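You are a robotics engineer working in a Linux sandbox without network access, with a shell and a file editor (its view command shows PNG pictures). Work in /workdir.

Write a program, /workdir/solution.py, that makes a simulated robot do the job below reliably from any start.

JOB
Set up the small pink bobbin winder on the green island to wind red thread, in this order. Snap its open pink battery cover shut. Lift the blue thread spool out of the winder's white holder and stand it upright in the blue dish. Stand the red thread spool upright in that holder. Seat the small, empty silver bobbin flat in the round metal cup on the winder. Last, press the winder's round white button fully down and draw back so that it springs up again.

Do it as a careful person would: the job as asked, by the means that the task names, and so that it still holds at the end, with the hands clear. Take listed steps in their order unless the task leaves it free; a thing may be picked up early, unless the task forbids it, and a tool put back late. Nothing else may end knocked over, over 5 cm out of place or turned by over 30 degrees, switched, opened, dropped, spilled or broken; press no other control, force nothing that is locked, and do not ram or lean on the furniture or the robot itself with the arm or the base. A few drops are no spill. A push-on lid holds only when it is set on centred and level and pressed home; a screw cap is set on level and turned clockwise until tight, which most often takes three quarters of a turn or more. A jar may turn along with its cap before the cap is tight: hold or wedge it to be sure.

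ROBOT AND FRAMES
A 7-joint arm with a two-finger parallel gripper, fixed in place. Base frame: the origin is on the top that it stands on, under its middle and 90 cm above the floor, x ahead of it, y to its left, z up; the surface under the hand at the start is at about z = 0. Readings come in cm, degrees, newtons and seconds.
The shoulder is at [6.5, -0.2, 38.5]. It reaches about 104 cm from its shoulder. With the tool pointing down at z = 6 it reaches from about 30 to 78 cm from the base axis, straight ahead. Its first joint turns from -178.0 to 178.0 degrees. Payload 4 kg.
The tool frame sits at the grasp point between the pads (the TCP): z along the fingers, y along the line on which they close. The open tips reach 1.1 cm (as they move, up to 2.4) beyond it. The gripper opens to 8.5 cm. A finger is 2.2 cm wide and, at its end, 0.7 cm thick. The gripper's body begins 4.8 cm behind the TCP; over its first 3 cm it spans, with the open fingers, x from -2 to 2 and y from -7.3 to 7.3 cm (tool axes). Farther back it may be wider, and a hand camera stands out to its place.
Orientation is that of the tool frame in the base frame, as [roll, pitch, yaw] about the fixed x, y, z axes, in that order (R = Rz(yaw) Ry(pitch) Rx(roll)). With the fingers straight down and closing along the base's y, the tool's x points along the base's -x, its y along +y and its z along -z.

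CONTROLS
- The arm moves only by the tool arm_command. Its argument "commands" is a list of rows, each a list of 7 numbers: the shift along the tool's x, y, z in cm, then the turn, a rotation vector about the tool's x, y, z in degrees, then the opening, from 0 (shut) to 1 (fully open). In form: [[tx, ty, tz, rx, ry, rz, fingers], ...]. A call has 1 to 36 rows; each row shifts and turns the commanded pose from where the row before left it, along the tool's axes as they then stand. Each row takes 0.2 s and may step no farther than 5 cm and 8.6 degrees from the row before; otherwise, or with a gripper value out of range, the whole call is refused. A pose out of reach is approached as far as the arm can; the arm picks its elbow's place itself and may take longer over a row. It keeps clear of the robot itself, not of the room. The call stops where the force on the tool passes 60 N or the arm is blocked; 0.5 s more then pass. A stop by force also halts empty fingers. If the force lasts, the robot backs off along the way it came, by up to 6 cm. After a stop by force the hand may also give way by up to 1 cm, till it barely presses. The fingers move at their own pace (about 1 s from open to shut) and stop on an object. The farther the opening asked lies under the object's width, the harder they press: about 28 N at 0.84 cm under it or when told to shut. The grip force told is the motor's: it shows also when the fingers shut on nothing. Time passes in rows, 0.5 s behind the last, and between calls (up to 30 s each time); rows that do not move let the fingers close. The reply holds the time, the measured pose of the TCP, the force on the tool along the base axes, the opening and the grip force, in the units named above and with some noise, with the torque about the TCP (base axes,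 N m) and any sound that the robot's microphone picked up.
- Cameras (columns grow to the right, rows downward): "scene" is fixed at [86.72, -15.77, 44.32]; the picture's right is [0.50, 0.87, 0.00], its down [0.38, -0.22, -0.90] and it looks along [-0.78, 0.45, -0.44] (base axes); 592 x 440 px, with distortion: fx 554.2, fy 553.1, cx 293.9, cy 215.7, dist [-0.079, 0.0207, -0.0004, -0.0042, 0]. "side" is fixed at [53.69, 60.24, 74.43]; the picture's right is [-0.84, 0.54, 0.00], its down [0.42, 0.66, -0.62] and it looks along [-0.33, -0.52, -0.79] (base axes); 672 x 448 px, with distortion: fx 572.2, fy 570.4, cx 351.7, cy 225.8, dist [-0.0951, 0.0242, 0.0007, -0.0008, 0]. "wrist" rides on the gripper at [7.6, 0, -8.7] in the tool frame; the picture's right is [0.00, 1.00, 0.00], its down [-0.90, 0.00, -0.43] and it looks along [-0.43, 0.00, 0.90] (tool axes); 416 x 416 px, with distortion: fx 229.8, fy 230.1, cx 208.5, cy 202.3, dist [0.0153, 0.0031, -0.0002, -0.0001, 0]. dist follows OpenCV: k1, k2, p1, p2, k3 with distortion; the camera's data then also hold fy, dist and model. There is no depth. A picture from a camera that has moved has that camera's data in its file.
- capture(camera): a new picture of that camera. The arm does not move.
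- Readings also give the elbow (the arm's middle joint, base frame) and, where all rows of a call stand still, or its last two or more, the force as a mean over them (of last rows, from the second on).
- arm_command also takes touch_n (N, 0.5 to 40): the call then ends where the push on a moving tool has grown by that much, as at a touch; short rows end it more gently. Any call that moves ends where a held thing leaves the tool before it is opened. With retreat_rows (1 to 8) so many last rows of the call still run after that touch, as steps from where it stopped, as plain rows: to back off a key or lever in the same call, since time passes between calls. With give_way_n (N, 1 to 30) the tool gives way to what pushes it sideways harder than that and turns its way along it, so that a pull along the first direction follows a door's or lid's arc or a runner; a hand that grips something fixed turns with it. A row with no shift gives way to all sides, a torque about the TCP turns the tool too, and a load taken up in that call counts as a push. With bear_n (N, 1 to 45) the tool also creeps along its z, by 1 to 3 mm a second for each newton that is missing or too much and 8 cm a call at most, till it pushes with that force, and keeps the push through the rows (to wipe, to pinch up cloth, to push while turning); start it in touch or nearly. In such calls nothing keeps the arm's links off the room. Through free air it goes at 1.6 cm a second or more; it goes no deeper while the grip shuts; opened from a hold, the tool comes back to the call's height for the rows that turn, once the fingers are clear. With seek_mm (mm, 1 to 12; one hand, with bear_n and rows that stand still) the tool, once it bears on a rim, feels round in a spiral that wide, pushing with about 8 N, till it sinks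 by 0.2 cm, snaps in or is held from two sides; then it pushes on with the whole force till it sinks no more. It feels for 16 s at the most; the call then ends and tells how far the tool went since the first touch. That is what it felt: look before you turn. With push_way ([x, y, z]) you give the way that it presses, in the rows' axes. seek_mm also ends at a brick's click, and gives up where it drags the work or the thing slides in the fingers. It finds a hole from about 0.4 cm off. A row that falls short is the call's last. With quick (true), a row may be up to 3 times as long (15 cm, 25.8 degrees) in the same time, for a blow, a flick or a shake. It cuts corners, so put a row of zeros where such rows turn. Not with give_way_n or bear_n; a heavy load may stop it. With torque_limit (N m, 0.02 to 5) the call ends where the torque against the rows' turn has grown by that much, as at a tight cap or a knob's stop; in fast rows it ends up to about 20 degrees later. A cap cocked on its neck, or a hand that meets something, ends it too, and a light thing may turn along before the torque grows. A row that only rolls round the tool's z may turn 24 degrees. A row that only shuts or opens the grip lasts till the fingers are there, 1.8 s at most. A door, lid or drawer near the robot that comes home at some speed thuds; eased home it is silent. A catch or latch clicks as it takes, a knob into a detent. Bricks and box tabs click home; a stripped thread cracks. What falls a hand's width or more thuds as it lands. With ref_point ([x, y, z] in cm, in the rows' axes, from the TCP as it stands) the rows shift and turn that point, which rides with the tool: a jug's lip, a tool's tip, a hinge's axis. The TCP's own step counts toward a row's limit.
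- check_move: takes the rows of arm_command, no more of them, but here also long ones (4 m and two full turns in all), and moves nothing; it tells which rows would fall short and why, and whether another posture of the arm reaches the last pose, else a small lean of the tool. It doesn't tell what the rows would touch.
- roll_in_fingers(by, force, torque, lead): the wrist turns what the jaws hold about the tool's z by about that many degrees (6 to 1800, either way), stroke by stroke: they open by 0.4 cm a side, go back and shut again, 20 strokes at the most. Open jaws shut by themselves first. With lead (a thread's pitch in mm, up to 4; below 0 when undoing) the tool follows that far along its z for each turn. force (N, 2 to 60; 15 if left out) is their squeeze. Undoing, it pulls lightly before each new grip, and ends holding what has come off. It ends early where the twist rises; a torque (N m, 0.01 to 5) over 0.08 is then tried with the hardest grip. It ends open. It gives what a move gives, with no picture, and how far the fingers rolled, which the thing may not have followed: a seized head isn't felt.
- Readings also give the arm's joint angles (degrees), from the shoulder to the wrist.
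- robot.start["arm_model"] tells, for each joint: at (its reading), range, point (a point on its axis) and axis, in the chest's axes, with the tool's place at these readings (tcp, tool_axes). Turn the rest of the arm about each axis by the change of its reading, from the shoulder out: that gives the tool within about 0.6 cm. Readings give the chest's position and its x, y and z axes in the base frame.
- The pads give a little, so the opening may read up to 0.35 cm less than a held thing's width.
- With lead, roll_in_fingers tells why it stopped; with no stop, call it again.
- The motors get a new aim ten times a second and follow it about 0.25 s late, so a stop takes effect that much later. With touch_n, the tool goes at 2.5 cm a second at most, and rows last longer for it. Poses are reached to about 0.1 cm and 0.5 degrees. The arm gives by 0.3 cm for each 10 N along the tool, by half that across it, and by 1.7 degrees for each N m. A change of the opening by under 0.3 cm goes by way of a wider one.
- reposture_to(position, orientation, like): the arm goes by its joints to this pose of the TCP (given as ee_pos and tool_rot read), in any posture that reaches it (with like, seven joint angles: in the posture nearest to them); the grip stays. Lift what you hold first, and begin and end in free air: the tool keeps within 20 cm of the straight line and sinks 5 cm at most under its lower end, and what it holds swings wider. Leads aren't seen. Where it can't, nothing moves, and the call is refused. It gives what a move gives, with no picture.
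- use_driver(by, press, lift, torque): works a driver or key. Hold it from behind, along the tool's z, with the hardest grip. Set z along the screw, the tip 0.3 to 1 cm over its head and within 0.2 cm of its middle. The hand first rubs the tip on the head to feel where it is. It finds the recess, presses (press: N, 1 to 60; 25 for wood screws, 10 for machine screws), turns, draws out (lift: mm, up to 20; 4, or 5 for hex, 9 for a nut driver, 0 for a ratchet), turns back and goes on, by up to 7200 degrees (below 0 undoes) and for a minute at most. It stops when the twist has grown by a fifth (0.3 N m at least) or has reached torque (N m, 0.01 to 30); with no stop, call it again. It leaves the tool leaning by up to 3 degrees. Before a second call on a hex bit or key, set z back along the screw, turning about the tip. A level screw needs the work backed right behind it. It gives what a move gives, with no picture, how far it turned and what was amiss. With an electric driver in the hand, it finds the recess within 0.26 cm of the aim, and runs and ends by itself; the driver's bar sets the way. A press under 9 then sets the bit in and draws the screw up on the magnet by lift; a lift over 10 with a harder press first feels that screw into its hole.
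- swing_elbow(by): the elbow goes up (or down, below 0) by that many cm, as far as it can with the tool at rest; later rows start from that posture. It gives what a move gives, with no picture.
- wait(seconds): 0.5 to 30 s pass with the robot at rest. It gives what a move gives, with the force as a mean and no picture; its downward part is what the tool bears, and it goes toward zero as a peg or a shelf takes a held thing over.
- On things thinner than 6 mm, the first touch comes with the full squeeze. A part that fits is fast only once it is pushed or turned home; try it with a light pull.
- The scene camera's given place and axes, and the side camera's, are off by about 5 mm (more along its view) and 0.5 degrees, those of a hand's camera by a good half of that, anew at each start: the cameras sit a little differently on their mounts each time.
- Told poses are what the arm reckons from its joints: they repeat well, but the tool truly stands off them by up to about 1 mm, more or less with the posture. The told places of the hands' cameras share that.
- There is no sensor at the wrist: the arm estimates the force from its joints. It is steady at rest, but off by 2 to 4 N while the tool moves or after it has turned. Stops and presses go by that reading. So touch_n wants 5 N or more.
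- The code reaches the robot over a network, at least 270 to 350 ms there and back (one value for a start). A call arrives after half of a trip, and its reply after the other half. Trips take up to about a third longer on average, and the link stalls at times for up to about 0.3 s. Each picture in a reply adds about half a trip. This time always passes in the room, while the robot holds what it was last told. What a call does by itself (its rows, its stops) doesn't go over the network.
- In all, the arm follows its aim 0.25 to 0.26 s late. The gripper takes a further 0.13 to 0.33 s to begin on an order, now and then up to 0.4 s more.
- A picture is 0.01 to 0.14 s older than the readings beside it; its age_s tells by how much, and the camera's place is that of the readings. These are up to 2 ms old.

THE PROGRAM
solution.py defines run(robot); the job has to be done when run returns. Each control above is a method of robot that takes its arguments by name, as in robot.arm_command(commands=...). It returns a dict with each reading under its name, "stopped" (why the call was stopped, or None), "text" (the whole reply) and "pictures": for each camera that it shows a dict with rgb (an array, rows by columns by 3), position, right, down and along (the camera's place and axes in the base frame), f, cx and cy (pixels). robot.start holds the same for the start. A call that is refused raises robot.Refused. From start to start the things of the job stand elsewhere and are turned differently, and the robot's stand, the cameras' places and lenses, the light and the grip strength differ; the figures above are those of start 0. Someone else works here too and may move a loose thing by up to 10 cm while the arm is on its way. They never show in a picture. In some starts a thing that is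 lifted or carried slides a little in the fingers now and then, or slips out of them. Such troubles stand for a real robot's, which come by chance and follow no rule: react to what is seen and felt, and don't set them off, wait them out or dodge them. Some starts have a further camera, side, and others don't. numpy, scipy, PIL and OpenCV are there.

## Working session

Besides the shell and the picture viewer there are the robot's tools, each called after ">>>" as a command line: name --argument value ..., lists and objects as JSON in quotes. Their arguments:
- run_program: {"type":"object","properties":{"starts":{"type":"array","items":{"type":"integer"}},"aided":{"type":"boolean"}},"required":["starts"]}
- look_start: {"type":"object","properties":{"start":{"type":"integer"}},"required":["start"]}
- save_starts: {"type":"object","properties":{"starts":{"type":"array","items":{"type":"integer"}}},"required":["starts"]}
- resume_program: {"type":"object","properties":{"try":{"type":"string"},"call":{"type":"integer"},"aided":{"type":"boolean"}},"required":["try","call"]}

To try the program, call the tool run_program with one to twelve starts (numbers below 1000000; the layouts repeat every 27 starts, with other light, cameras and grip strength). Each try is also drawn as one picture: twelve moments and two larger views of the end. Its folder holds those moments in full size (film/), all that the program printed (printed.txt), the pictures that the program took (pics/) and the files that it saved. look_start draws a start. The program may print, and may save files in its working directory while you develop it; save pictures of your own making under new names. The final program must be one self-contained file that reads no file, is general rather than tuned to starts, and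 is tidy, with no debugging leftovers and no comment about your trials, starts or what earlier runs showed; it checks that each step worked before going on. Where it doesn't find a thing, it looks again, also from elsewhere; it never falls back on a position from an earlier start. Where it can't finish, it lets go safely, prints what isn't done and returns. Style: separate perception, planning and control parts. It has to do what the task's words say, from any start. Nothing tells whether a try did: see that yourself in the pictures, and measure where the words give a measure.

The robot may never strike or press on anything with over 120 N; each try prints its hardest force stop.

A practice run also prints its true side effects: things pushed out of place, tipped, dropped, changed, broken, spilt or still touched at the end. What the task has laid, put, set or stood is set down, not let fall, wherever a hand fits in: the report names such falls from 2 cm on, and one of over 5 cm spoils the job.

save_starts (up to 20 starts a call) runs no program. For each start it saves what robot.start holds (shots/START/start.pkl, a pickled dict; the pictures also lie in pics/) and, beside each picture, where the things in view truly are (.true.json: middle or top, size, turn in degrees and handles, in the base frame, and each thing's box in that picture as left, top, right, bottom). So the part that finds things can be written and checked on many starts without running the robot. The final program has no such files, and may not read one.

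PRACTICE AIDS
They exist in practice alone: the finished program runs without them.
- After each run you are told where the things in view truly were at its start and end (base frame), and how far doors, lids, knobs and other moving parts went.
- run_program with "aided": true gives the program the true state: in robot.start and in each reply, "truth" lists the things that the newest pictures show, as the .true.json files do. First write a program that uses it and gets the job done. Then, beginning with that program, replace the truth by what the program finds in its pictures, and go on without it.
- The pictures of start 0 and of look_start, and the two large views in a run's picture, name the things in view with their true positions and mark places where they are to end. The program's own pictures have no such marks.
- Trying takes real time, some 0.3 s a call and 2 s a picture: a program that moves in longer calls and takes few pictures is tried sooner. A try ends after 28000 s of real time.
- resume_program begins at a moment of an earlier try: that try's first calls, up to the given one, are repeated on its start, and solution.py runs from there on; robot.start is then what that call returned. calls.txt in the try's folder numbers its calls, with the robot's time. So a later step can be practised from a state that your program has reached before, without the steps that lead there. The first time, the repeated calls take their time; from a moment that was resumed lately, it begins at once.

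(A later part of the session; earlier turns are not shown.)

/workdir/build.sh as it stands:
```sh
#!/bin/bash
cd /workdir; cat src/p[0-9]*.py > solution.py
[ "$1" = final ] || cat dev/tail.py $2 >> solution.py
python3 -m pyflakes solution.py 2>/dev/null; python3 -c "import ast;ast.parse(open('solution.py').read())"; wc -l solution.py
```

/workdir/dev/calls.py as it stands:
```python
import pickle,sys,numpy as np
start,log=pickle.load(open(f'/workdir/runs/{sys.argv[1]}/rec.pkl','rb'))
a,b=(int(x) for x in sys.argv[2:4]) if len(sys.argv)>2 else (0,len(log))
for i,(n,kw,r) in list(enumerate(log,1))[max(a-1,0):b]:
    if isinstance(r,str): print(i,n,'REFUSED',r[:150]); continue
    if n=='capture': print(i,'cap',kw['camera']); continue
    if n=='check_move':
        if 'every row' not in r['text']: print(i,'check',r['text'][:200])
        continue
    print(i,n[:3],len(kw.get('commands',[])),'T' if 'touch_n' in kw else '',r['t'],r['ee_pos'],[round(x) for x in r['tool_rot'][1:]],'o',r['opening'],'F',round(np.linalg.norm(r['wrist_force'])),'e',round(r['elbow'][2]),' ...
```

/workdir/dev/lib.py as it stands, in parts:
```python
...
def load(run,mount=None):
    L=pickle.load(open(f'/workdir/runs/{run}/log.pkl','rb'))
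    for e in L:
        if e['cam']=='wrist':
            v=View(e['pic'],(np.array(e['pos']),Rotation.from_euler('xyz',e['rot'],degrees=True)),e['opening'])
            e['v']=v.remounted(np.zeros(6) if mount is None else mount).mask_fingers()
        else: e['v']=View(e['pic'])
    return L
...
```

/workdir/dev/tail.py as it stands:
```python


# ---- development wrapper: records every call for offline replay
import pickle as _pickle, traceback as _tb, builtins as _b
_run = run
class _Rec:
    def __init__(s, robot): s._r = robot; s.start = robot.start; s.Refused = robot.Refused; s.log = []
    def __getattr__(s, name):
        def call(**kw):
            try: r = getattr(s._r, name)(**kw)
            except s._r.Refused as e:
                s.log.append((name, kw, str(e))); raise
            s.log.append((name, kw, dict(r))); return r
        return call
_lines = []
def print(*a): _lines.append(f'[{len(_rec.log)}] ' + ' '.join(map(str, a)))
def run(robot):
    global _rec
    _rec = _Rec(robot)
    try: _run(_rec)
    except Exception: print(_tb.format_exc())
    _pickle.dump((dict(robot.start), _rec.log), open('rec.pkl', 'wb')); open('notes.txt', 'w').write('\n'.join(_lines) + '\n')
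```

```bash
cd /workdir && ls runs | tail -20; cat dev/t31.py; cat dev/t13.py; cat runs/015_start47/notes.txt | cut -c1-200 | sed -n 25,80p
```

```text
011_start4
012_start0
012_start1
012_start18
012_start4
013_start18
014_start28
014_start39
014_start42
014_start47
014_start49
014_start50
015_start34
015_start36
015_start37
015_start44
015_start47
015_start51
015_start52
015_start53
from replay import *
run=sys.argv[1]; start,log=pickle.load(open(f'/workdir/runs/{run}/rec.pkl','rb')); ims=[]
sc=float(sys.argv[2])
for i in map(int,sys.argv[3:]):
    im=list(log[i-1][2]['pictures'].values())[0]['rgb'].copy(); im=cv2.resize(im,None,fx=sc,fy=sc,interpolation=cv2.INTER_CUBIC); cv2.putText(im,str(i),(4,16),0,.55,(255,0,0),2); ims.append(im)
sheet(ims,'a.png',1700)
# sightings of a part in recorded views: t13.py RUN part first last
from replay import *
run,name,a,b=sys.argv[1],sys.argv[2],int(sys.argv[3]),int(sys.argv[4])
part=dict(red=RED_SPOOL,blue=BLUE_SPOOL,bobbin=BOBBIN)[name]
V,W=rec_views(run); ims=[]
for i,v in V.items():
    if a<=i<=b:
        S=part_sightings(v,part,W,None,len(sys.argv)>5)
        print(i,v.position.round(0),[(round(s.score,2),s.place.round(1).tolist()) for s in S[:3]])
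        im=v.rgb.astype(np.uint8).copy()
        for s in S[:3]:
            p=v.project(s.place).astype(int); cv2.circle(im,tuple(p.tolist()),16,(0,255,0),1); cv2.putText(im,f'{s.score:.2f}',(int(p[0])+16,int(p[1])),0,.5,(0,0,255),2)
        cv2.putText(im,str(i),(2,16),0,.6,(255,0,255),2); ims.append(im)
sheet(ims,'/workdir/dev/a.png',1700)
[130] held 0.94 [-0. -0. -0.] -0.3
[130] winder 0.65 [0.01 0.02 0.03]
[132] red spool stopped [-0.   -0.02 -0.02]
[139] seat red spool 0.88 [ 0.   -0.06]
[148] seek bobbin [13. 22.  1.] [(0.62, 0.96, array([13.5, 22.9,  0.6])), (0.61, 0.22, array([33.6,  8.6,  0.6]))]
[160] room [(60, 25.0, 1.3), (45, 25.0, 0.9), (45, 18.0, 0.4), (75, 25.0, 0.6)]
[167] hover bobbin 0.76 [ 0.07  0.17 -0.  ] 60 25.0
[169] pre 0.69 [ 0.03  0.03 -0.  ]
[174] held 0.58 [ 0. -0. -0.] 24.9
[176] Setback: the bobbin slipped out of the fingers.
[185] seek bobbin [23. 30.  0.] [(0.62, 0.0, array([-15.3,  19.9,   1. ])), (0.55, 0.04, array([34.2,  8.6,  0.6]))]
[189] seek bobbin [-15.  20.   1.] [(0.35, 0.1, array([ 4.8, 19.3,  1. ])), (0.25, 0.0, array([15.3, 19.4,  1. ]))]
[197] seek bobbin [34.  9.  1.] [(0.49, 0.0, array([  8.9, -15.7,   1. ])), (0.33, 0.16, array([24.4, 28.1,  0.6]))]
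[201] seek bobbin [  9. -16.   1.] [(0.47, 0.33, array([22.8, 26.8,  1. ])), (0.29, 0.0, array([  9.5, -25.8,   0.6]))]
[206] seek bobbin [ 8. 27.  1.] [(0.43, 0.0, array([-21.4,  15.6,   1. ])), (0.34, 0.47, array([23.6, 28.4,  1. ]))]
[212] seek bobbin [-21.  16.   1.] [(0.4, 0.42, array([ 7.7, 24.8,  1. ])), (0.21, 0.0, array([26. , 41.4,  1. ]))]
[218] seek bobbin [-32.  12.   1.] [(0.19, 0.0, array([-28.7,   6.2,   1. ])), (0.11, 0.36, array([-30.5,  13.6,   1. ]))]
[225] seek bobbin [ 5. 19.  1.] [(0.47, 0.52, array([ 7.6, 28. ,  1. ])), (0.18, 0.0, array([45.9,  0.1,  0.6]))]
[229] located Pose(centre=array([ 7.53556269, 27.98397896,  0.5909486 ]), axis=array([ 0.61884993, -0.67329264,  0.40460078])) 0.6868686868686869
[240] room [(-47, -25.0, 0.7), (133, 0.0, -0.0), (-47, 0.0, -0.2), (133, -25.0, -2.5)]
[247] hover bobbin 0.0 [ 0.23  0.78 -0.  ] -47 -25.0
[247] Setback: the bobbin isn't where it was.
[256] seek bobbin [ 8. 28.  1.] [(0.23, 0.0, array([10.6, 11.8,  1. ])), (0.21, 0.0, array([10.1, 20.2,  0.6]))]
[260] seek bobbin [-32.  12.   1.] [(0.37, 0.0, array([-5.5, 23.8,  0.6])), (0.09, 0.0, array([-15.7,  11.4,   1. ]))]
[273] seek bobbin [-5. 24.  1.] [(0.54, 0.0, array([12.8, 18.2,  1. ])), (0.46, 0.19, array([23.6, 28.4,  1. ]))]
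[276] seek bobbin [13. 18.  1.] [(0.77, 0.18, array([33.9,  9.1,  0.6])), (0.37, 0.46, array([23.6, 28.6,  0.6]))]
[280] seek bobbin [34.  9.  1.] [(0.33, 0.0, array([-16. ,  23.6,   1. ])), (0.25, 0.46, array([24.4, 28.2,  0.6]))]
[283] seek bobbin [24. 28.  1.] [(0.51, 0.77, array([34.2,  8.7,  1. ])), (0.34, 0.0, array([ 36.5, -13.8,   1. ]))]
[288] seek bobbin [34.  9.  1.] [(0.32, 0.0, array([60.4, 20. ,  1. ])), (0.13, 0.77, array([34.3,  8. ,  0.6]))]
[291] seek bobbin [ 37. -14.   1.] [(0.48, 0.0, array([50.6,  6.5,  1. ])), (0.31, 0.0, array([ 15.9, -30.3,   1. ]))]
[294] seek bobbin [51.  6.  1.] [(0.17, 0.77, array([34.5,  8. ,  0.6])), (0.17, 0.07, array([64.2, 26.8,  0.6]))]
[300] seek bobbin [-16.  24.   1.] [(0.24, 0.54, array([13.4, 19.3,  1. ])), (0.19, 0.0, array([-8.1, 19. ,  0.6]))]
[304] seek bobbin [60. 20.  1.] [(0.4, 0.23, array([40.9, 46. ,  1. ])), (0.35, 0.0, array([68.6, 23.4,  0.6]))]
[307] seek bobbin [41. 46.  1.] [(0.22, 0.0, array([44.2, 63.9,  0.6])), (0.18, 0.0, array([46.1, 68.2,  1. ]))]
[313] seek bobbin [69. 23.  1.] [(0.56, 0.0, array([46.4, 34.1,  1. ])), (0.2, 0.0, array([49.2, 40.4,  1. ]))]
[316] seek bobbin [46. 34.  1.] [(0.4, 0.0, array([62.1, 23.9,  1. ])), (0.39, 0.03, array([70. , 36.9,  0.6]))]
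[319] seek bobbin [70. 37.  1.] [(0.36, 0.22, array([38.8, 50.4,  1. ])), (0.22, 0.17, array([66.3, 27. ,  0.6]))]
[327] seek bobbin [ 17. -13.   1.] [(0.43, 0.0, array([ 12.7, -28.4,   1. ])), (0.11, 0.0, array([-18.2,  40.5,   1. ]))]
[339] seek bobbin [ 13. -28.   1.] [(0.22, 0.01, array([  9.9, -25.7,   0.6])), (0.12, 0.0, array([ -1.8, -20.7,   0.6]))]
[344] seek bobbin [60. 35.  1.] [(0.23, 0.0, array([49.9, 35.3,  1. ])), (0.2, 0.0, array([65.8, 17.3,  1. ]))]
[348] seek bobbin [-22.  17.   1.] [(0.36, 0.29, array([ 7.1, 25.6,  1. ])), (0.33, 0.0, array([13.9, 28.2,  1. ]))]
[351] seek bobbin [14. 28.  1.] [(0.35, 0.18, array([31.4, 10.1,  1. ])), (0.33, 0.22, array([ 7.8, 20. ,  1. ]))]
[351] Gave up, as the bobbin was not found. Not done: seat the bobbin in the cup, make sure that the blue spool still stands, press the button.
```

```bash
cd /workdir/dev && python3 t13.py 015_start47 bobbin 174 206 fallen
```

```text
174 [19. 32. 17.] [(0.26, [14.3, -17.2, 1.0]), (0.16, [-23.7, 15.1, 1.0]), (0.14, [-23.8, 15.1, 1.0])]
178 [-50.  61.  42.] [(0.4, [6.5, 27.3, 0.6]), (0.16, [22.7, 27.6, 1.0]), (0.16, [31.2, -9.1, 1.0])]
179 [-30.  93. 108.] [(0.24, [-32.2, 12.6, 0.6]), (0.22, [-32.2, 12.2, 0.6]), (0.18, [56.9, 33.6, 0.6])]
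185 [33. 26. 37.] [(0.62, [34.2, 8.6, 0.6]), (0.24, [43.8, 46.5, 1.0]), (0.2, [40.8, 50.8, 0.6])]
189 [-13.  31.  37.] [(0.33, [4.8, 19.2, 1.0]), (0.22, [15.2, 19.4, 1.0]), (0.18, [9.3, 19.3, 1.0])]
190 [-50.  61.  42.] [(0.31, [6.4, 27.3, 0.6]), (0.22, [55.5, 10.5, 0.6]), (0.2, [31.2, -9.5, 1.0])]
191 [-30.  93. 108.] [(0.42, [7.7, 26.8, 1.0]), (0.35, [-32.0, 12.1, 1.0]), (0.26, [-32.1, 12.6, 1.0])]
197 [36. 20. 37.] [(0.52, [8.8, -15.9, 1.0]), (0.33, [24.3, 28.0, 0.6]), (0.25, [60.8, 25.0, 1.0])]
201 [ 22. -27.  37.] [(0.49, [22.7, 27.0, 1.0]), (0.3, [9.4, -25.8, 0.6]), (0.25, [7.7, -23.9, 0.6])]
206 [19. 27. 37.] [(0.41, [-21.5, 15.6, 1.0]), (0.33, [23.6, 28.4, 1.0]), (0.27, [-21.2, 15.9, 1.0])]
```

View /workdir/dev/a.png

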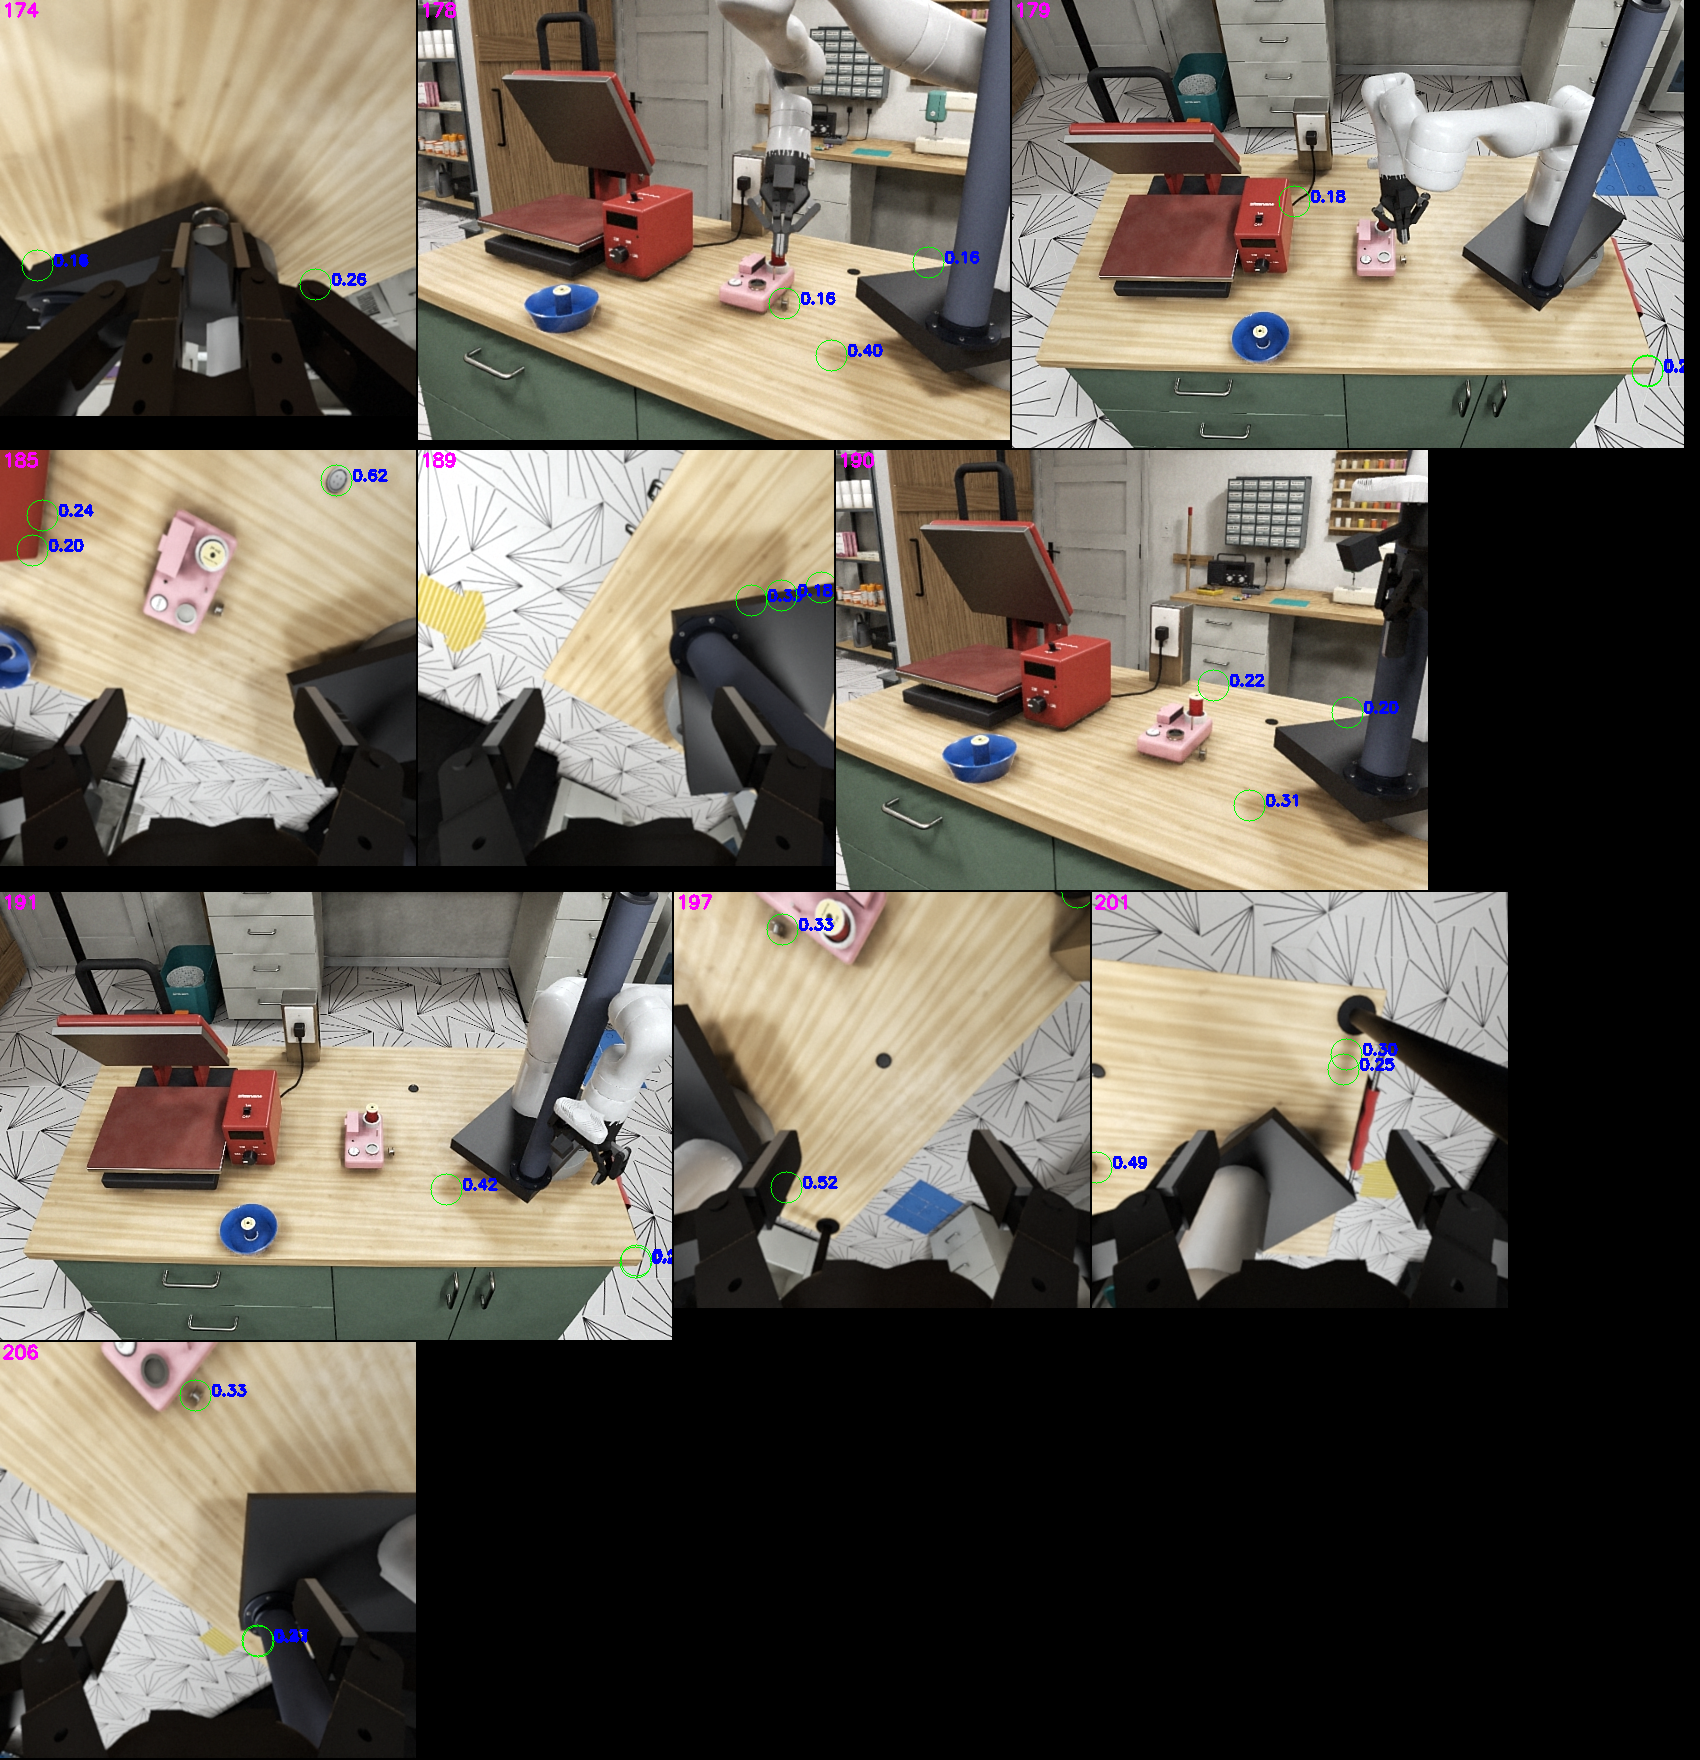

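```bash
cd /workdir && ./build.sh
```

```text
1710 solution.py
```

>>> run_program --starts '[74,101,30,32,33,35]'

```text
start 74: the program ran to its end; ended at 624 s after 269 calls; force stops 0; side effects: none; picture: runs/016_start74/film.png
truly, at the start (base frame, cm): winder battery cover middle [33.2, 30.0, 7.2], turned to 90.0 degrees (shut 0.0, open 90.0); thread spool middle [31.8, 26.5, 6.1], turned 45.0 degrees; button dish middle [29.1, 65.8, 1.8], turned -39.0 degrees; thread spool middle [46.3, 3.0, 2.5], turned 57.0 degrees; winder spool holder top [31.8, 26.5, 3.6], turned 135.0 degrees; empty bobbin middle [13.4, 23.0, 0.6], turned 40.0 degrees; inside of the winder spindle top [25.4, 32.9, 4.1], turned 135.0 degrees; winder button middle [28.2, 36.1, 3.9], slid to -0.0 (shut 0.0, open 0.3); coat button middle [34.1, 8.3, 0.2], turned 45.0 degrees; heat press plug middle [60.3, 23.8, 12.7], turned -135.0 degrees; bobbin winder middle [29.8, 31.0, 3.0], turned 135.0 degrees; winder spindle middle [25.4, 32.9, 4.1], turned to 0.0 degrees (shut 0.0, open 360.0); heat press cord middle [57.7, 30.1, 2.5]; heat press switch middle [45.8, 51.3, 15.9], turned to -0.0 degrees (shut 0.0, open 50.0)
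truly, at the end (base frame, cm): winder battery cover middle [34.3, 31.2, 5.0], turned to -0.0 degrees (shut 0.0, open 90.0); thread spool middle [29.4, 65.8, 2.9], turned 106.0 degrees; button dish middle [29.1, 65.8, 1.8], turned -39.0 degrees; thread spool middle [31.6, 26.6, 6.1], turned 131.0 degrees; winder spool holder top [31.8, 26.5, 3.6], turned 135.0 degrees; empty bobbin middle [25.4, 32.9, 4.7], turned -70.0 degrees; inside of the winder spindle top [25.4, 32.9, 4.1], turned 135.0 degrees; winder button middle [28.2, 36.1, 3.9], slid to -0.0 (shut 0.0, open 0.3); winder spindle middle [25.4, 32.9, 4.1], turned to 9358.8 degrees (shut 0.0, open 360.0); bobbin winder middle [29.8, 31.0, 3.0], turned 135.0 degrees; heat press switch middle [45.8, 51.3, 15.9], turned to -0.0 degrees (shut 0.0, open 50.0); heat press dial middle [42.1, 55.0, 5.5], turned to 0.0 degrees (shut 0.0, open 180.0); heat press plug middle [60.3, 23.8, 12.7], turned -135.0 degrees; heat press cord middle [57.7, 30.1, 2.5]; coat button middle [34.1, 8.3, 0.2], turned 45.0 degrees; heat press middle [61.7, 56.7, 8.5], turned -135.0 degrees
truly, parts that move: winder battery cover turns from 0 (shut) to 90 (open) degrees: 90 at the start, -0 to 90 on the way, -0 at the end; winder button slides from 0 (shut) to 3 (open) mm: -0 at the start, -0 to 3 on the way, -0 at the end; winder spindle turns from 0 (shut) to 360 (open) degrees: 0 at the start, 0 to 9358.8 on the way, 9358.8 at the end; heat press switch turns from 0 (shut) to 50 (open) degrees: -0 at the start, -0 to -0 on the way, -0 at the end; heat press dial turns from 0 (shut) to 180 (open) degrees: 0 at the start, 0 to 0 on the way, 0 at the end; winder battery bay spring slides from 0 (shut) to 3 (open) mm: 1.7 at the start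, 1.7 to 1.7 on the way, 1.7 at the end; heat press lid turns from 0 (shut) to 58 (open) degrees: 57.7 at the start, 57.7 to 57.7 on the way, 57.7 at the end; top island drawer slides from 0 (shut) to 408 (open) mm: 0 at the start, 0 to 0 on the way, 0 at the end

start 101: the program ran to its end; ended at 437 s after 198 calls; force stops 0; side effects: none; picture: runs/016_start101/film.png
truly, at the start (base frame, cm): winder battery cover middle [33.2, 30.0, 7.2], turned to 90.0 degrees (shut 0.0, open 90.0); thread spool middle [31.7, 26.5, 6.1], turned 45.0 degrees; button dish middle [29.1, 65.8, 1.8], turned -39.0 degrees; thread spool middle [46.3, 3.0, 2.5], turned 57.0 degrees; winder spool holder top [31.7, 26.5, 3.6], turned 135.0 degrees; empty bobbin middle [13.4, 23.0, 0.6], turned 40.0 degrees; inside of the winder spindle top [25.4, 32.9, 4.1], turned 135.0 degrees; winder button middle [28.1, 36.1, 3.9], slid to -0.0 (shut 0.0, open 0.3); winder spindle middle [25.4, 32.9, 4.1], turned to 0.0 degrees (shut 0.0, open 360.0); bobbin winder middle [29.8, 31.0, 3.0], turned 135.0 degrees; heat press switch middle [45.8, 51.3, 15.9], turned to -0.0 degrees (shut 0.0, open 50.0); heat press plug middle [60.3, 23.9, 12.7], turned -135.0 degrees; coat button middle [34.1, 8.3, 0.2], turned 45.0 degrees; heat press cord middle [57.7, 30.1, 2.5]; heat press dial middle [42.1, 55.0, 5.5], turned to 0.0 degrees (shut 0.0, open 180.0); heat press middle [61.7, 56.7, 8.5], turned -135.0 degrees
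truly, at the end (base frame, cm): winder battery cover middle [34.3, 31.2, 5.0], turned to -0.0 degrees (shut 0.0, open 90.0); thread spool middle [29.1, 65.8, 2.9], turned -14.0 degrees; button dish middle [29.1, 65.8, 1.8], turned -39.0 degrees; thread spool middle [31.7, 26.5, 6.1], turned 58.0 degrees; winder spool holder top [31.7, 26.5, 3.6], turned 135.0 degrees; empty bobbin middle [25.4, 32.8, 4.7], turned 133.0 degrees; inside of the winder spindle top [25.4, 32.9, 4.1], turned 135.0 degrees; winder button middle [28.1, 36.1, 3.9], slid to -0.0 (shut 0.0, open 0.3); winder spindle middle [25.4, 32.9, 4.1], turned to 9198.5 degrees (shut 0.0, open 360.0); bobbin winder middle [29.8, 31.0, 3.0], turned 135.0 degrees; heat press switch middle [45.8, 51.3, 15.9], turned to -0.0 degrees (shut 0.0, open 50.0); heat press dial middle [42.1, 55.0, 5.5], turned to 0.0 degrees (shut 0.0, open 180.0); heat press plug middle [60.3, 23.9, 12.7], turned -135.0 degrees; heat press cord middle [57.7, 30.1, 2.5]; coat button middle [34.1, 8.3, 0.2], turned 45.0 degrees; heat press middle [61.7, 56.7, 8.5], turned -135.0 degrees
truly, parts that move: winder battery cover turns from 0 (shut) to 90 (open) degrees: 90 at the start, -0 to 90 on the way, -0 at the end; winder button slides from 0 (shut) to 3 (open) mm: -0 at the start, -0 to 3 on the way, -0 at the end; winder spindle turns from 0 (shut) to 360 (open) degrees: 0 at the start, -0.1 to 9198.5 on the way, 9198.5 at the end; heat press switch turns from 0 (shut) to 50 (open) degrees: -0 at the start, -0 to -0 on the way, -0 at the end; heat press dial turns from 0 (shut) to 180 (open) degrees: 0 at the start, 0 to 0 on the way, 0 at the end; winder battery bay spring slides from 0 (shut) to 3 (open) mm: 1.7 at the start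, 1.7 to 1.7 on the way, 1.7 at the end; heat press lid turns from 0 (shut) to 58 (open) degrees: 57.7 at the start, 57.7 to 57.7 on the way, 57.7 at the end; top island drawer slides from 0 (shut) to 408 (open) mm: 0 at the start, 0 to 0 on the way, 0 at the end

start 30: the program ran to its end; ended at 345 s after 165 calls; force stops 0; side effects: none; picture: runs/016_start30/film.png
truly, at the start (base frame, cm): winder battery cover middle [40.0, 1.0, 7.2], turned to 90.0 degrees (shut 0.0, open 90.0); thread spool middle [36.5, -0.5, 6.1], turned 0.0 degrees; button dish middle [34.2, 20.2, 1.8], turned 100.0 degrees; thread spool middle [40.8, -14.7, 2.5], turned -26.0 degrees; winder spool holder top [36.5, -0.5, 3.6], turned 90.0 degrees; empty bobbin middle [52.6, 8.8, 0.6], turned 82.0 degrees; inside of the winder spindle top [36.5, 8.5, 4.1], turned 90.0 degrees; winder button middle [40.7, 8.8, 3.9], slid to -0.0 (shut 0.0, open 0.3); heat press plug middle [59.5, -25.8, 12.7], turned 180.0 degrees; coat button middle [25.3, -15.0, 0.2], turned 0.0 degrees; heat press cord middle [62.1, -19.5, 2.5]; bobbin winder middle [38.3, 4.0, 3.0], turned 90.0 degrees; winder spindle middle [36.5, 8.5, 4.1], turned to 0.0 degrees (shut 0.0, open 360.0)
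truly, at the end (base frame, cm): winder battery cover middle [41.6, 1.0, 5.0], turned to -0.0 degrees (shut 0.0, open 90.0); thread spool middle [34.2, 20.1, 2.9], turned 15.0 degrees; button dish middle [34.2, 20.2, 1.8], turned 100.0 degrees; thread spool middle [36.6, -0.5, 6.1], turned -162.0 degrees; winder spool holder top [36.5, -0.5, 3.6], turned 90.0 degrees; empty bobbin middle [36.6, 8.5, 4.7], turned 6.0 degrees; inside of the winder spindle top [36.5, 8.5, 4.1], turned 90.0 degrees; winder button middle [40.7, 8.8, 3.9], slid to -0.0 (shut 0.0, open 0.3); winder spindle middle [36.5, 8.5, 4.1], turned to 8938.6 degrees (shut 0.0, open 360.0); bobbin winder middle [38.3, 4.0, 3.0], turned 90.0 degrees; heat press switch middle [68.6, 3.9, 15.9], turned to -0.0 degrees (shut 0.0, open 50.0); heat press dial middle [68.6, 9.1, 5.5], turned to 0.0 degrees (shut 0.0, open 180.0); coat button middle [25.3, -15.0, 0.2], turned 0.0 degrees; heat press plug middle [59.5, -25.8, 12.7], turned 180.0 degrees; heat press cord middle [62.1, -19.5, 2.5]
truly, parts that move: winder battery cover turns from 0 (shut) to 90 (open) degrees: 90 at the start, -0 to 90 on the way, -0 at the end; winder button slides from 0 (shut) to 3 (open) mm: -0 at the start, -0 to 3 on the way, -0 at the end; winder spindle turns from 0 (shut) to 360 (open) degrees: 0 at the start, -0.9 to 8938.6 on the way, 8938.6 at the end; heat press switch turns from 0 (shut) to 50 (open) degrees: -0 at the start, -0 to -0 on the way, -0 at the end; heat press dial turns from 0 (shut) to 180 (open) degrees: 0 at the start, 0 to 0 on the way, 0 at the end; winder battery bay spring slides from 0 (shut) to 3 (open) mm: 1.7 at the start, 1.7 to 1.7 on the way, 1.7 at the end; heat press lid turns from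 0 (shut) to 58 (open) degrees: 57.7 at the start, 57.7 to 57.7 on the way, 57.7 at the end

start 32: the program ran to its end; ended at 373 s after 168 calls; force stops 0; side effects: none; picture: runs/016_start32/film.png
truly, at the start (base frame, cm): winder battery cover middle [35.2, -28.0, 7.2], turned to 90.0 degrees (shut 0.0, open 90.0); thread spool middle [31.7, -26.6, 6.1], turned -45.0 degrees; button dish middle [52.5, -16.0, 1.8], turned -150.0 degrees; thread spool middle [22.7, -23.4, 2.5], turned -145.0 degrees; winder spool holder top [31.7, -26.6, 3.6], turned 45.0 degrees; empty bobbin middle [44.1, 4.6, 0.6], turned -37.0 degrees; inside of the winder spindle top [38.1, -20.2, 4.1], turned 45.0 degrees; winder button middle [41.2, -23.0, 3.9], slid to -0.0 (shut 0.0, open 0.3); heat press switch middle [58.4, -38.7, 15.9], turned to -0.0 degrees (shut 0.0, open 50.0); winder spindle middle [38.1, -20.2, 4.1], turned to 0.0 degrees (shut 0.0, open 360.0); heat press dial middle [62.1, -35.0, 5.5], turned to 0.0 degrees (shut 0.0, open 180.0); rechargeable battery middle [35.9, -28.6, 4.3], turned 45.0 degrees; bobbin winder middle [36.1, -24.7, 3.0], turned 45.0 degrees; heat press lid middle [66.5, -59.3, 28.5], turned to 57.7 degrees (shut 0.0, open 58.0)
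truly, at the end (base frame, cm): winder battery cover middle [36.3, -29.1, 5.0], turned to -0.0 degrees (shut 0.0, open 90.0); thread spool middle [52.4, -16.0, 2.9], turned -60.0 degrees; button dish middle [52.5, -16.0, 1.8], turned -150.0 degrees; thread spool middle [31.7, -26.5, 6.1], turned 123.0 degrees; winder spool holder top [31.7, -26.6, 3.6], turned 45.0 degrees; empty bobbin middle [38.1, -20.3, 4.7], turned -164.0 degrees; inside of the winder spindle top [38.1, -20.2, 4.1], turned 45.0 degrees; winder button middle [41.2, -23.0, 3.9], slid to -0.0 (shut 0.0, open 0.3); winder spindle middle [38.1, -20.2, 4.1], turned to 9263.0 degrees (shut 0.0, open 360.0); bobbin winder middle [36.1, -24.7, 3.0], turned 45.0 degrees; heat press switch middle [58.4, -38.7, 15.9], turned to -0.0 degrees (shut 0.0, open 50.0); heat press plug middle [30.9, -53.2, 12.7], turned 135.0 degrees; heat press dial middle [62.1, -35.0, 5.5], turned to 0.0 degrees (shut 0.0, open 180.0); heat press cord middle [37.2, -50.6, 2.5]; coat button middle [13.5, -28.9, 0.2], turned -45.0 degrees; heat press middle [63.8, -54.6, 8.5], turned 135.0 degrees
truly, parts that move: winder battery cover turns from 0 (shut) to 90 (open) degrees: 90 at the start, -0 to 90 on the way, -0 at the end; winder button slides from 0 (shut) to 3 (open) mm: -0 at the start, -0 to 3 on the way, -0 at the end; heat press switch turns from 0 (shut) to 50 (open) degrees: -0 at the start, -0 to -0 on the way, -0 at the end; winder spindle turns from 0 (shut) to 360 (open) degrees: 0 at the start, -0.5 to 9263 on the way, 9263 at the end; heat press dial turns from 0 (shut) to 180 (open) degrees: 0 at the start, 0 to 0 on the way, 0 at the end; heat press lid turns from 0 (shut) to 58 (open) degrees: 57.7 at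 the start, 57.7 to 57.7 on the way, 57.7 at the end; winder battery bay spring slides from 0 (shut) to 3 (open) mm: 1.7 at the start, 1.7 to 1.7 on the way, 1.7 at the end; top island drawer slides from 0 (shut) to 408 (open) mm: 0 at the start, 0 to 0 on the way, 0 at the end

start 33: the program ran to its end; ended at 382 s after 178 calls; force stops 0; side effects: none; picture: runs/016_start33/film.png
truly, at the start (base frame, cm): winder battery cover middle [44.7, -3.3, 7.2], turned to 90.0 degrees (shut 0.0, open 90.0); thread spool middle [41.2, -4.8, 6.1], turned 0.0 degrees; button dish middle [52.8, 20.8, 1.8], turned -160.0 degrees; thread spool middle [23.8, -22.0, 2.5], turned 162.0 degrees; winder spool holder top [41.2, -4.8, 3.6], turned 90.0 degrees; empty bobbin middle [31.2, 12.9, 0.6], turned -65.0 degrees; inside of the winder spindle top [41.2, 4.2, 4.1], turned 90.0 degrees; winder button middle [45.4, 4.5, 3.9], slid to -0.0 (shut 0.0, open 0.3); winder spindle middle [41.2, 4.2, 4.1], turned to 0.0 degrees (shut 0.0, open 360.0); bobbin winder middle [43.0, -0.3, 3.0], turned 90.0 degrees; heat press switch middle [68.6, 3.9, 15.9], turned to -0.0 degrees (shut 0.0, open 50.0)
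truly, at the end (base frame, cm): winder battery cover middle [46.3, -3.3, 5.0], turned to -0.0 degrees (shut 0.0, open 90.0); thread spool middle [52.7, 20.8, 2.9], turned 15.0 degrees; button dish middle [52.8, 20.8, 1.8], turned -160.0 degrees; thread spool middle [41.2, -4.8, 6.1], turned -137.0 degrees; winder spool holder top [41.2, -4.8, 3.6], turned 90.0 degrees; empty bobbin middle [41.3, 4.2, 4.7], turned 171.0 degrees; inside of the winder spindle top [41.2, 4.2, 4.1], turned 90.0 degrees; winder button middle [45.4, 4.5, 3.9], slid to -0.0 (shut 0.0, open 0.3); winder spindle middle [41.2, 4.2, 4.1], turned to 9644.6 degrees (shut 0.0, open 360.0); bobbin winder middle [43.0, -0.3, 3.0], turned 90.0 degrees; heat press switch middle [68.6, 3.9, 15.9], turned to -0.0 degrees (shut 0.0, open 50.0); heat press dial middle [68.6, 9.1, 5.5], turned to 0.0 degrees (shut 0.0, open 180.0); heat press plug middle [59.5, -25.8, 12.7], turned 180.0 degrees; heat press cord middle [62.1, -19.5, 2.5]; coat button middle [30.0, -19.3, 0.2], turned 0.0 degrees; heat press middle [83.7, -3.5, 8.5], turned -180.0 degrees
truly, parts that move: winder battery cover turns from 0 (shut) to 90 (open) degrees: 90 at the start, -0 to 90 on the way, -0 at the end; winder button slides from 0 (shut) to 3 (open) mm: -0 at the start, -0 to 3 on the way, -0 at the end; winder spindle turns from 0 (shut) to 360 (open) degrees: 0 at the start, -0.7 to 9644.6 on the way, 9644.6 at the end; heat press switch turns from 0 (shut) to 50 (open) degrees: -0 at the start, -0 to -0 on the way, -0 at the end; heat press dial turns from 0 (shut) to 180 (open) degrees: 0 at the start, 0 to 0 on the way, 0 at the end; winder battery bay spring slides from 0 (shut) to 3 (open) mm: 1.7 at the start,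 1.7 to 1.7 on the way, 1.7 at the end; heat press lid turns from 0 (shut) to 58 (open) degrees: 57.7 at the start, 57.7 to 57.7 on the way, 57.7 at the end; top island drawer slides from 0 (shut) to 408 (open) mm: 0 at the start, 0 to 0 on the way, 0 at the end

start 35: the program ran to its end; ended at 399 s after 448 calls; force stops 0; side effects: none; picture: runs/016_start35/film.png
truly, at the start (base frame, cm): winder battery cover middle [33.0, 11.0, 7.2], turned to 90.0 degrees (shut 0.0, open 90.0); thread spool middle [29.5, 9.5, 6.1], turned 0.0 degrees; button dish middle [51.2, 13.6, 1.8], turned 103.0 degrees; thread spool middle [40.6, -5.7, 2.5], turned 91.0 degrees; winder spool holder top [29.5, 9.5, 3.6], turned 90.0 degrees; empty bobbin middle [20.1, 30.6, 0.6], turned 146.0 degrees; inside of the winder spindle top [29.5, 18.5, 4.1], turned 90.0 degrees; winder button middle [33.7, 18.8, 3.9], slid to -0.0 (shut 0.0, open 0.3); winder spindle middle [29.5, 18.5, 4.1], turned to 0.0 degrees (shut 0.0, open 360.0); rechargeable battery middle [33.9, 11.1, 4.3], turned 90.0 degrees; bobbin winder middle [31.3, 14.0, 3.0], turned 90.0 degrees; heat press switch middle [68.6, 13.9, 15.9], turned to -0.0 degrees (shut 0.0, open 50.0)
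truly, at the end (base frame, cm): winder battery cover middle [34.6, 11.0, 5.0], turned to -0.0 degrees (shut 0.0, open 90.0); thread spool middle [51.3, 13.5, 2.9], turned 45.0 degrees; button dish middle [51.2, 13.6, 1.8], turned 103.0 degrees; thread spool middle [29.5, 9.6, 6.1], turned -163.0 degrees; winder spool holder top [29.5, 9.5, 3.6], turned 90.0 degrees; empty bobbin middle [20.1, 30.6, 0.6], turned 146.0 degrees; inside of the winder spindle top [29.5, 18.5, 4.1], turned 90.0 degrees; winder button middle [33.7, 18.8, 3.9], slid to -0.0 (shut 0.0, open 0.3); winder spindle middle [29.5, 18.5, 4.1], turned to -0.0 degrees (shut 0.0, open 360.0); bobbin winder middle [31.3, 14.0, 3.0], turned 90.0 degrees; coat button middle [18.3, -5.0, 0.2], turned 0.0 degrees; heat press plug middle [59.5, -15.8, 12.7], turned 180.0 degrees; heat press switch middle [68.6, 13.9, 15.9], turned to -0.0 degrees (shut 0.0, open 50.0)
truly, parts that move: winder battery cover turns from 0 (shut) to 90 (open) degrees: 90 at the start, -0 to 90 on the way, -0 at the end; winder button slides from 0 (shut) to 3 (open) mm: -0 at the start, -0 to -0 on the way, -0 at the end; winder spindle turns from 0 (shut) to 360 (open) degrees: 0 at the start, 0 to 0 on the way, -0 at the end; heat press switch turns from 0 (shut) to 50 (open) degrees: -0 at the start, -0 to -0 on the way, -0 at the end; heat press dial turns from 0 (shut) to 180 (open) degrees: 0 at the start, 0 to 0 on the way, 0 at the end; winder battery bay spring slides from 0 (shut) to 3 (open) mm: 1.7 at the start, 1.7 to 1.7 on the way, 1.7 at the end; heat press lid turns from 0 (shut) to 58 (open) degrees: 57.7 at the start, 57.7 to 57.7 on the way, 57.7 at the end
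```

```bash
cd /workdir && dev/notes.sh 016 | cut -c1-190 | head -70
```

```text
== 016_start101 OK  cali 0.92 wind 0.56 hove 0.82 pre 0.82 held 0.64 dish 0.88 in d 0.73 seat 0.93
[51] room [(-120, 0.0, -0.5)
[103] room [(-45, 0.0, -0.4)
[160] room [(60, 25.0, 1.3)
== 016_start30 OK  cali 0.92 wind 0.7 hove 0.69 pre 0.85 held 0.74 dish 0.96 in d 0.75 seat 0.9
== 016_start32 OK  cali 0.92 wind 0.68 hove 0.75 pre 0.87 held 0.84 dish 0.93 in d 0.73 seat 0.88
== 016_start33 OK  cali 0.92 wind 0.68 hove 0.62 pre 0.88 held 0.86 dish 0.98 in d 0.63 seat 0.9
[52] room [(-75, 0.0, 0.6)
[123] seek bobbin [31. 13. 1.] [(0.58, 0.5, ([ 29.7, -18.2,  0.6])), (0.58, 0.99, ([30.8, 12.7, 0.6]))]
== 016_start35 FAILED  cali 0.93 wind 0.7 hove 0.81 pre 0.89 held 0.81 dish 0.98 in d 0.68
[99] held 0.94 [0.02 0.01 0.35] -0.4
[110] Setback: the arm didn't get where it was sent (out of reach).
[447] Gave up, as the red spool was not found. Not done: stand the red spool in the holder, seat the bobbin in the cup, make sure that the blue spool still stands, press 
== 016_start74 OK  cali 0.93 wind 0.58 hove 0.81 pre 0.08 held 0.72 dish 1.0 in d 0.62 seat 0.86
[55] room [(-120, 0.0, -1.3)
[109] room [(-195, 20.0, 1.6)
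[119] pre 0.08 [ 0.02 -0.23  0.  ]
[119] Setback: the red spool isn't between the fingers.
[143] room [(-195, 10.0, 3.0)
[159] Setback: the red spool slipped out of the fingers.
[173] located Pose(centre=array([42.98959417, 16.08106814,  2.73030374]), axis=array([ 0.0033403 , -0.00609685,  0.99997584])) 0.7808219178082192
[192] red spool stopped [-0.06  0.02  0.19]
[220] room [(60, 25.0, 1.2)
[240] bobbin stopped [-0.05  0.09  0.49]
```

```bash
cd /workdir && cut -c1-200 runs/016_start35/notes.txt | sed -n 14,34p; python3 dev/calls.py 016_start35 104 112; echo; cut -c1-200 runs/016_start74/notes.txt | sed -n 14,70p
```

```text
[69] dish [(0.98, array([0.02, 0.03, 0.  ]))]
[70] blue stopped 0.01
[73] dish [(1.0, array([ 0.01, -0.  ,  0.  ]))]
[73] in dish 0.68 [-0.04  0.02  2.5 ]
[80] seek red spool [41. -6.  2.] [(0.89, 0.95, array([40.5, -5.5,  2.5]))]
[84] room [(-195, 0.0, 5.2), (-30, 0.0, 4.7), (-90, 0.0, 3.0), (-15, 0.0, 5.2)]
[89] hover red spool 0.96 [ 0.03 -0.04 -0.  ] -195 0.0
[91] pre 0.94 [ 0.05 -0.02  0.  ]
[96] held 0.91 [ 0.03  0.1  -0.  ] -0.2
[99] held 0.94 [0.02 0.01 0.35] -0.4
[99] winder 0.74 [ 0.02 -0.    0.01]
[101] held 0.94 [-0.  0.  0.] -0.3
[101] winder 0.71 [-0.    0.01  0.04]
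[103] red spool stopped [-0.04  0.02  0.05]
[110] Setback: the arm didn't get where it was sent (out of reach).
[447] Gave up, as the red spool was not found. Not done: stand the red spool in the holder, seat the bobbin in the cup, make sure that the blue spool still stands, press the button.
104 arm 1  244.6 [29.45, 9.63, 8.83] [0, -90] o 4.35 F 1 e 48 j7 -19  
105 arm 6  246.7 [29.48, 9.68, 14.56] [0, -90] o 4.35 F 2 e 54 j7 -24  
106 arm 1  248.4 [29.48, 9.66, 14.54] [0, -90] o 8.51 F 1 e 54 j7 -24  
107 arm 4  250.1 [29.32, 6.73, 14.52] [0, -90] o 8.48 F 3 e 55 j7 -16  
108 cap wrist
109 arm 14  259.2 [27.27, 9.0, 14.64] [0, -158] o 8.48 F 4 e 77 j7 -176  
110 arm 5  260.3 [27.18, 9.18, 14.6] [0, -162] o 8.48 F 3 e 77 j7 -176  
111 arm 7  262.6 [27.14, 9.19, 15.58] [0, -162] o 8.51 F 3 e 77 j7 -176  
112 cap scene

[81] dish [(1.0, array([-0.  ,  0.01,  0.  ]))]
[82] blue stopped 0.0
[85] dish [(1.0, array([-0.02, -0.03,  0.  ]))]
[85] in dish 0.62 [0.14 0.1  2.5 ]
[94] seek red spool [47.  3.  3.] [(0.78, 0.94, array([46.2,  3. ,  2.5]))]
[109] room [(-195, 20.0, 1.6), (-195, 28.0, 1.6), (-210, 20.0, 2.3), (-195, 35.0, 1.7)]
[116] hover red spool 0.96 [ 0.1   0.08 -0.  ] -195 20.0
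[119] pre 0.08 [ 0.02 -0.23  0.  ]
[119] Setback: the red spool isn't between the fingers.
[128] seek red spool [50. 10.  2.] [(0.85, 0.85, array([49.8,  9.3,  2.5]))]
[143] room [(-195, 10.0, 3.0), (105, 10.0, 2.3), (-195, 0.0, 1.5), (105, 0.0, 1.3)]
[150] hover red spool 0.95 [-0.03  0.04 -0.  ] -195 10.0
[153] pre 0.9 [-0.03 -0.   -0.  ]
[156] held 0.98 [-0.01 -0.09  0.  ] 9.9
[159] Setback: the red spool slipped out of the fingers.
[167] seek red spool [43. 16.  3.] [(0.82, 0.85, array([43.1, 16.1,  2.5]))]
[173] located Pose(centre=array([42.98959417, 16.08106814,  2.73030374]), axis=array([ 0.0033403 , -0.00609685,  0.99997584])) 0.7808219178082192
[173] room [(-60, 0.0, 5.8), (-45, 0.0, 5.9), (-30, 0.0, 5.8), (-15, 0.0, 6.1)]
[178] hover red spool 0.92 [ 0.04 -0.03 -0.  ] -60 0.0
[180] pre 0.84 [ 0.05 -0.05 -0.01]
[185] held 0.87 [-0.03 -0.09  0.  ] -0.9
[188] held 0.9 [-0.   -0.01  0.  ] -0.9
[188] winder 0.74 [-0.01  0.01  0.01]
[190] held 0.92 [ 0. -0.  0.] -0.9
[190] winder 0.71 [-0.03  0.01  0.03]
[192] red spool stopped [-0.06  0.02  0.19]
[199] seat red spool 0.86 [-0.07 -0.01]
[208] seek bobbin [13. 23.  1.] [(0.8, 0.91, array([13.3, 22.9,  0.6])), (0.2, 0.0, array([-20.7,  24.1,   0.6]))]
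[220] room [(60, 25.0, 1.2), (45, 25.0, 0.5), (75, 25.0, 0.6), (60, 18.0, 0.2)]
[227] hover bobbin 0.81 [ 0.07  0.05 -0.  ] 60 25.0
[229] pre 0.82 [-0.05  0.01 -0.  ]
[233] held 0.72 [0.01 0.01 0.  ] 24.8
[237] held 0.76 [-0.   -0.03 -0.  ] 24.6
[237] winder 0.69 [-0.   -0.05  0.06]
[239] held 0.72 [-0.   -0.01 -0.  ] 24.5
[239] winder 0.58 [-0.04  0.02  0.1 ]
[240] bobbin stopped [-0.05  0.09  0.49]
[242] held 0.76 [-0.01 -0.02 -0.  ] 24.3
[242] winder 0.59 [ 0.03  0.02 -0.01]
[246] bobbin stopped [ 0.01 -0.08  0.02]
[253] seat bobbin 0.86 [-0.   -0.11]
[257] dish [(1.0, array([-0.  ,  0.01,  0.  ]))]
[257] in dish 0.64 [0.14 0.08 2.5 ]
[261] winder 0.78 [-0.02 -0.03 -0.06]
[268] button True True
[268] The winder is set up.
```

```bash
cd /workdir && python3 - <<'E'
import pickle,collections
s,L=pickle.load(open('runs/016_start35/rec.pkl','rb'))
for i in (105,107,109,110,111): 
    r=L[i-1][2]; print(i,r['joint angles'],r['elbow'],r['ee_pos'],r['tool_rot']); 
print(L[108][2]['text'][-600:])
k=0
for i,(n,kw,r) in enumerate(L[111:],112):
    if n=='check_move' and k<2: print(i,r['text'][:700]); k+=1
print(collections.Counter(n for n,_,_ in L[111:]))
print([ (j['at'],j['range']) for j in s['arm_model']['joints']] if 'joints' in s['arm_model'] else s['arm_model'])
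E
```

```text
105 [75.4, 67.0, 95.1, 142.9, -71.7, 74.3, -24.2] [17.0, 37.39, 54.4] [29.48, 9.68, 14.56] [-179.9, -0.4, -90.3]
107 [69.1, 65.5, 94.8, 145.0, -71.6, 72.4, -16.2] [20.89, 35.6, 55.39] [29.32, 6.73, 14.52] [-179.9, -0.4, -90.3]
109 [24.6, 25.1, 2.2, 145.1, -4.2, 10.0, -176.4] [22.51, 6.91, 76.59] [27.27, 9.0, 14.64] [-179.8, -0.2, -158.0]
110 [26.2, 25.1, 3.7, 145.2, -8.1, 10.1, -176.4] [22.32, 7.41, 76.59] [27.18, 9.18, 14.6] [-179.8, -0.3, -161.5]
111 [27.3, 22.9, 5.0, 144.7, -7.9, 13.0, -176.4] [20.8, 7.0, 77.2] [27.14, 9.19, 15.58] [-179.8, -0.3, -161.5]
t: 259.2
ee_pos: [27.27, 9.0, 14.64]
tool_rot: [-179.8, -0.2, -158.0]
wrist_force: [3.2, 1.8, -0.3]
wrist_torque: [-0.23, 0.26, 0.07]
opening: 8.48
grasp_force: 0.0
joint angles: [24.6, 25.1, 2.2, 145.1, -4.2, 10.0, -176.4]
elbow: [22.51, 6.91, 76.59]
out of reach, approached as far as the arm can: row 10 (row 10: joint 4, 7 at its end (1 is at the shoulder); short by 0.5 cm and 8.0 degrees)
joints allow a turn about the tool's z of: [20.0, -360.0]
chest position: [-0.01, 0.01, 38.48]
chest axes: [[1.0, 0.0, 0.0], [0.0, 1.0, 0.0], [0.0, 0.0, 1.0]]
114 would fall short: row 1, 2, 3, 4, 5 (row 1: the arm would meet the robot's body; short by 1.0 cm and 0.0 degrees; another posture of the arm reaches the last pose)
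115 would fall short: row 1, 2, 3, 4 (row 1: the arm would meet the robot's body; short by 1.0 cm and 0.0 degrees; another posture of the arm reaches the last pose)
Counter({'check_move': 330, 'capture': 6, 'arm_command': 1})
{'at': [40.62, 17.73, -7.46, 95.55, 2.55, 66.91, 131.43], 'range': [[-175.0, 175.0], [-126.0, 126.0], [-175.0, 175.0], [2.0, 145.0], [-175.0, 175.0], [-117.0, 117.0], [-175.0, 175.0]], 'point': [[6.0, 0.0, -12.83], [6.35, -0.41, 0.0], [11.63, 3.28, 20.04], [16.02, 7.88, 40.11], [28.2, 22.7, 31.95], [34.62, 30.03, 27.79], [34.62, 30.02, 11.05]], 'axis': [[0.0, 0.0, 1.0], [-0.651, 0.7591, 0.0], [-0.2311, -0.1982, -0.9525], [-0.7393, 0.6722, 0.0395], [-0.6071, -0.6908, 0.3926], [-0.7515, 0.6597, -0.0015], [-0.0008, 0.0013, 1.0]], 'slides': [False, False, False, False, False, False, False], 'tcp': [34.63, 30.0, -3.16], 'tool_axes': [[-1.0, -0.0027, -0.0008], [-0.0027, 1.0, -0.0013], [0.0008, -0.0013, -1.0]]}
```

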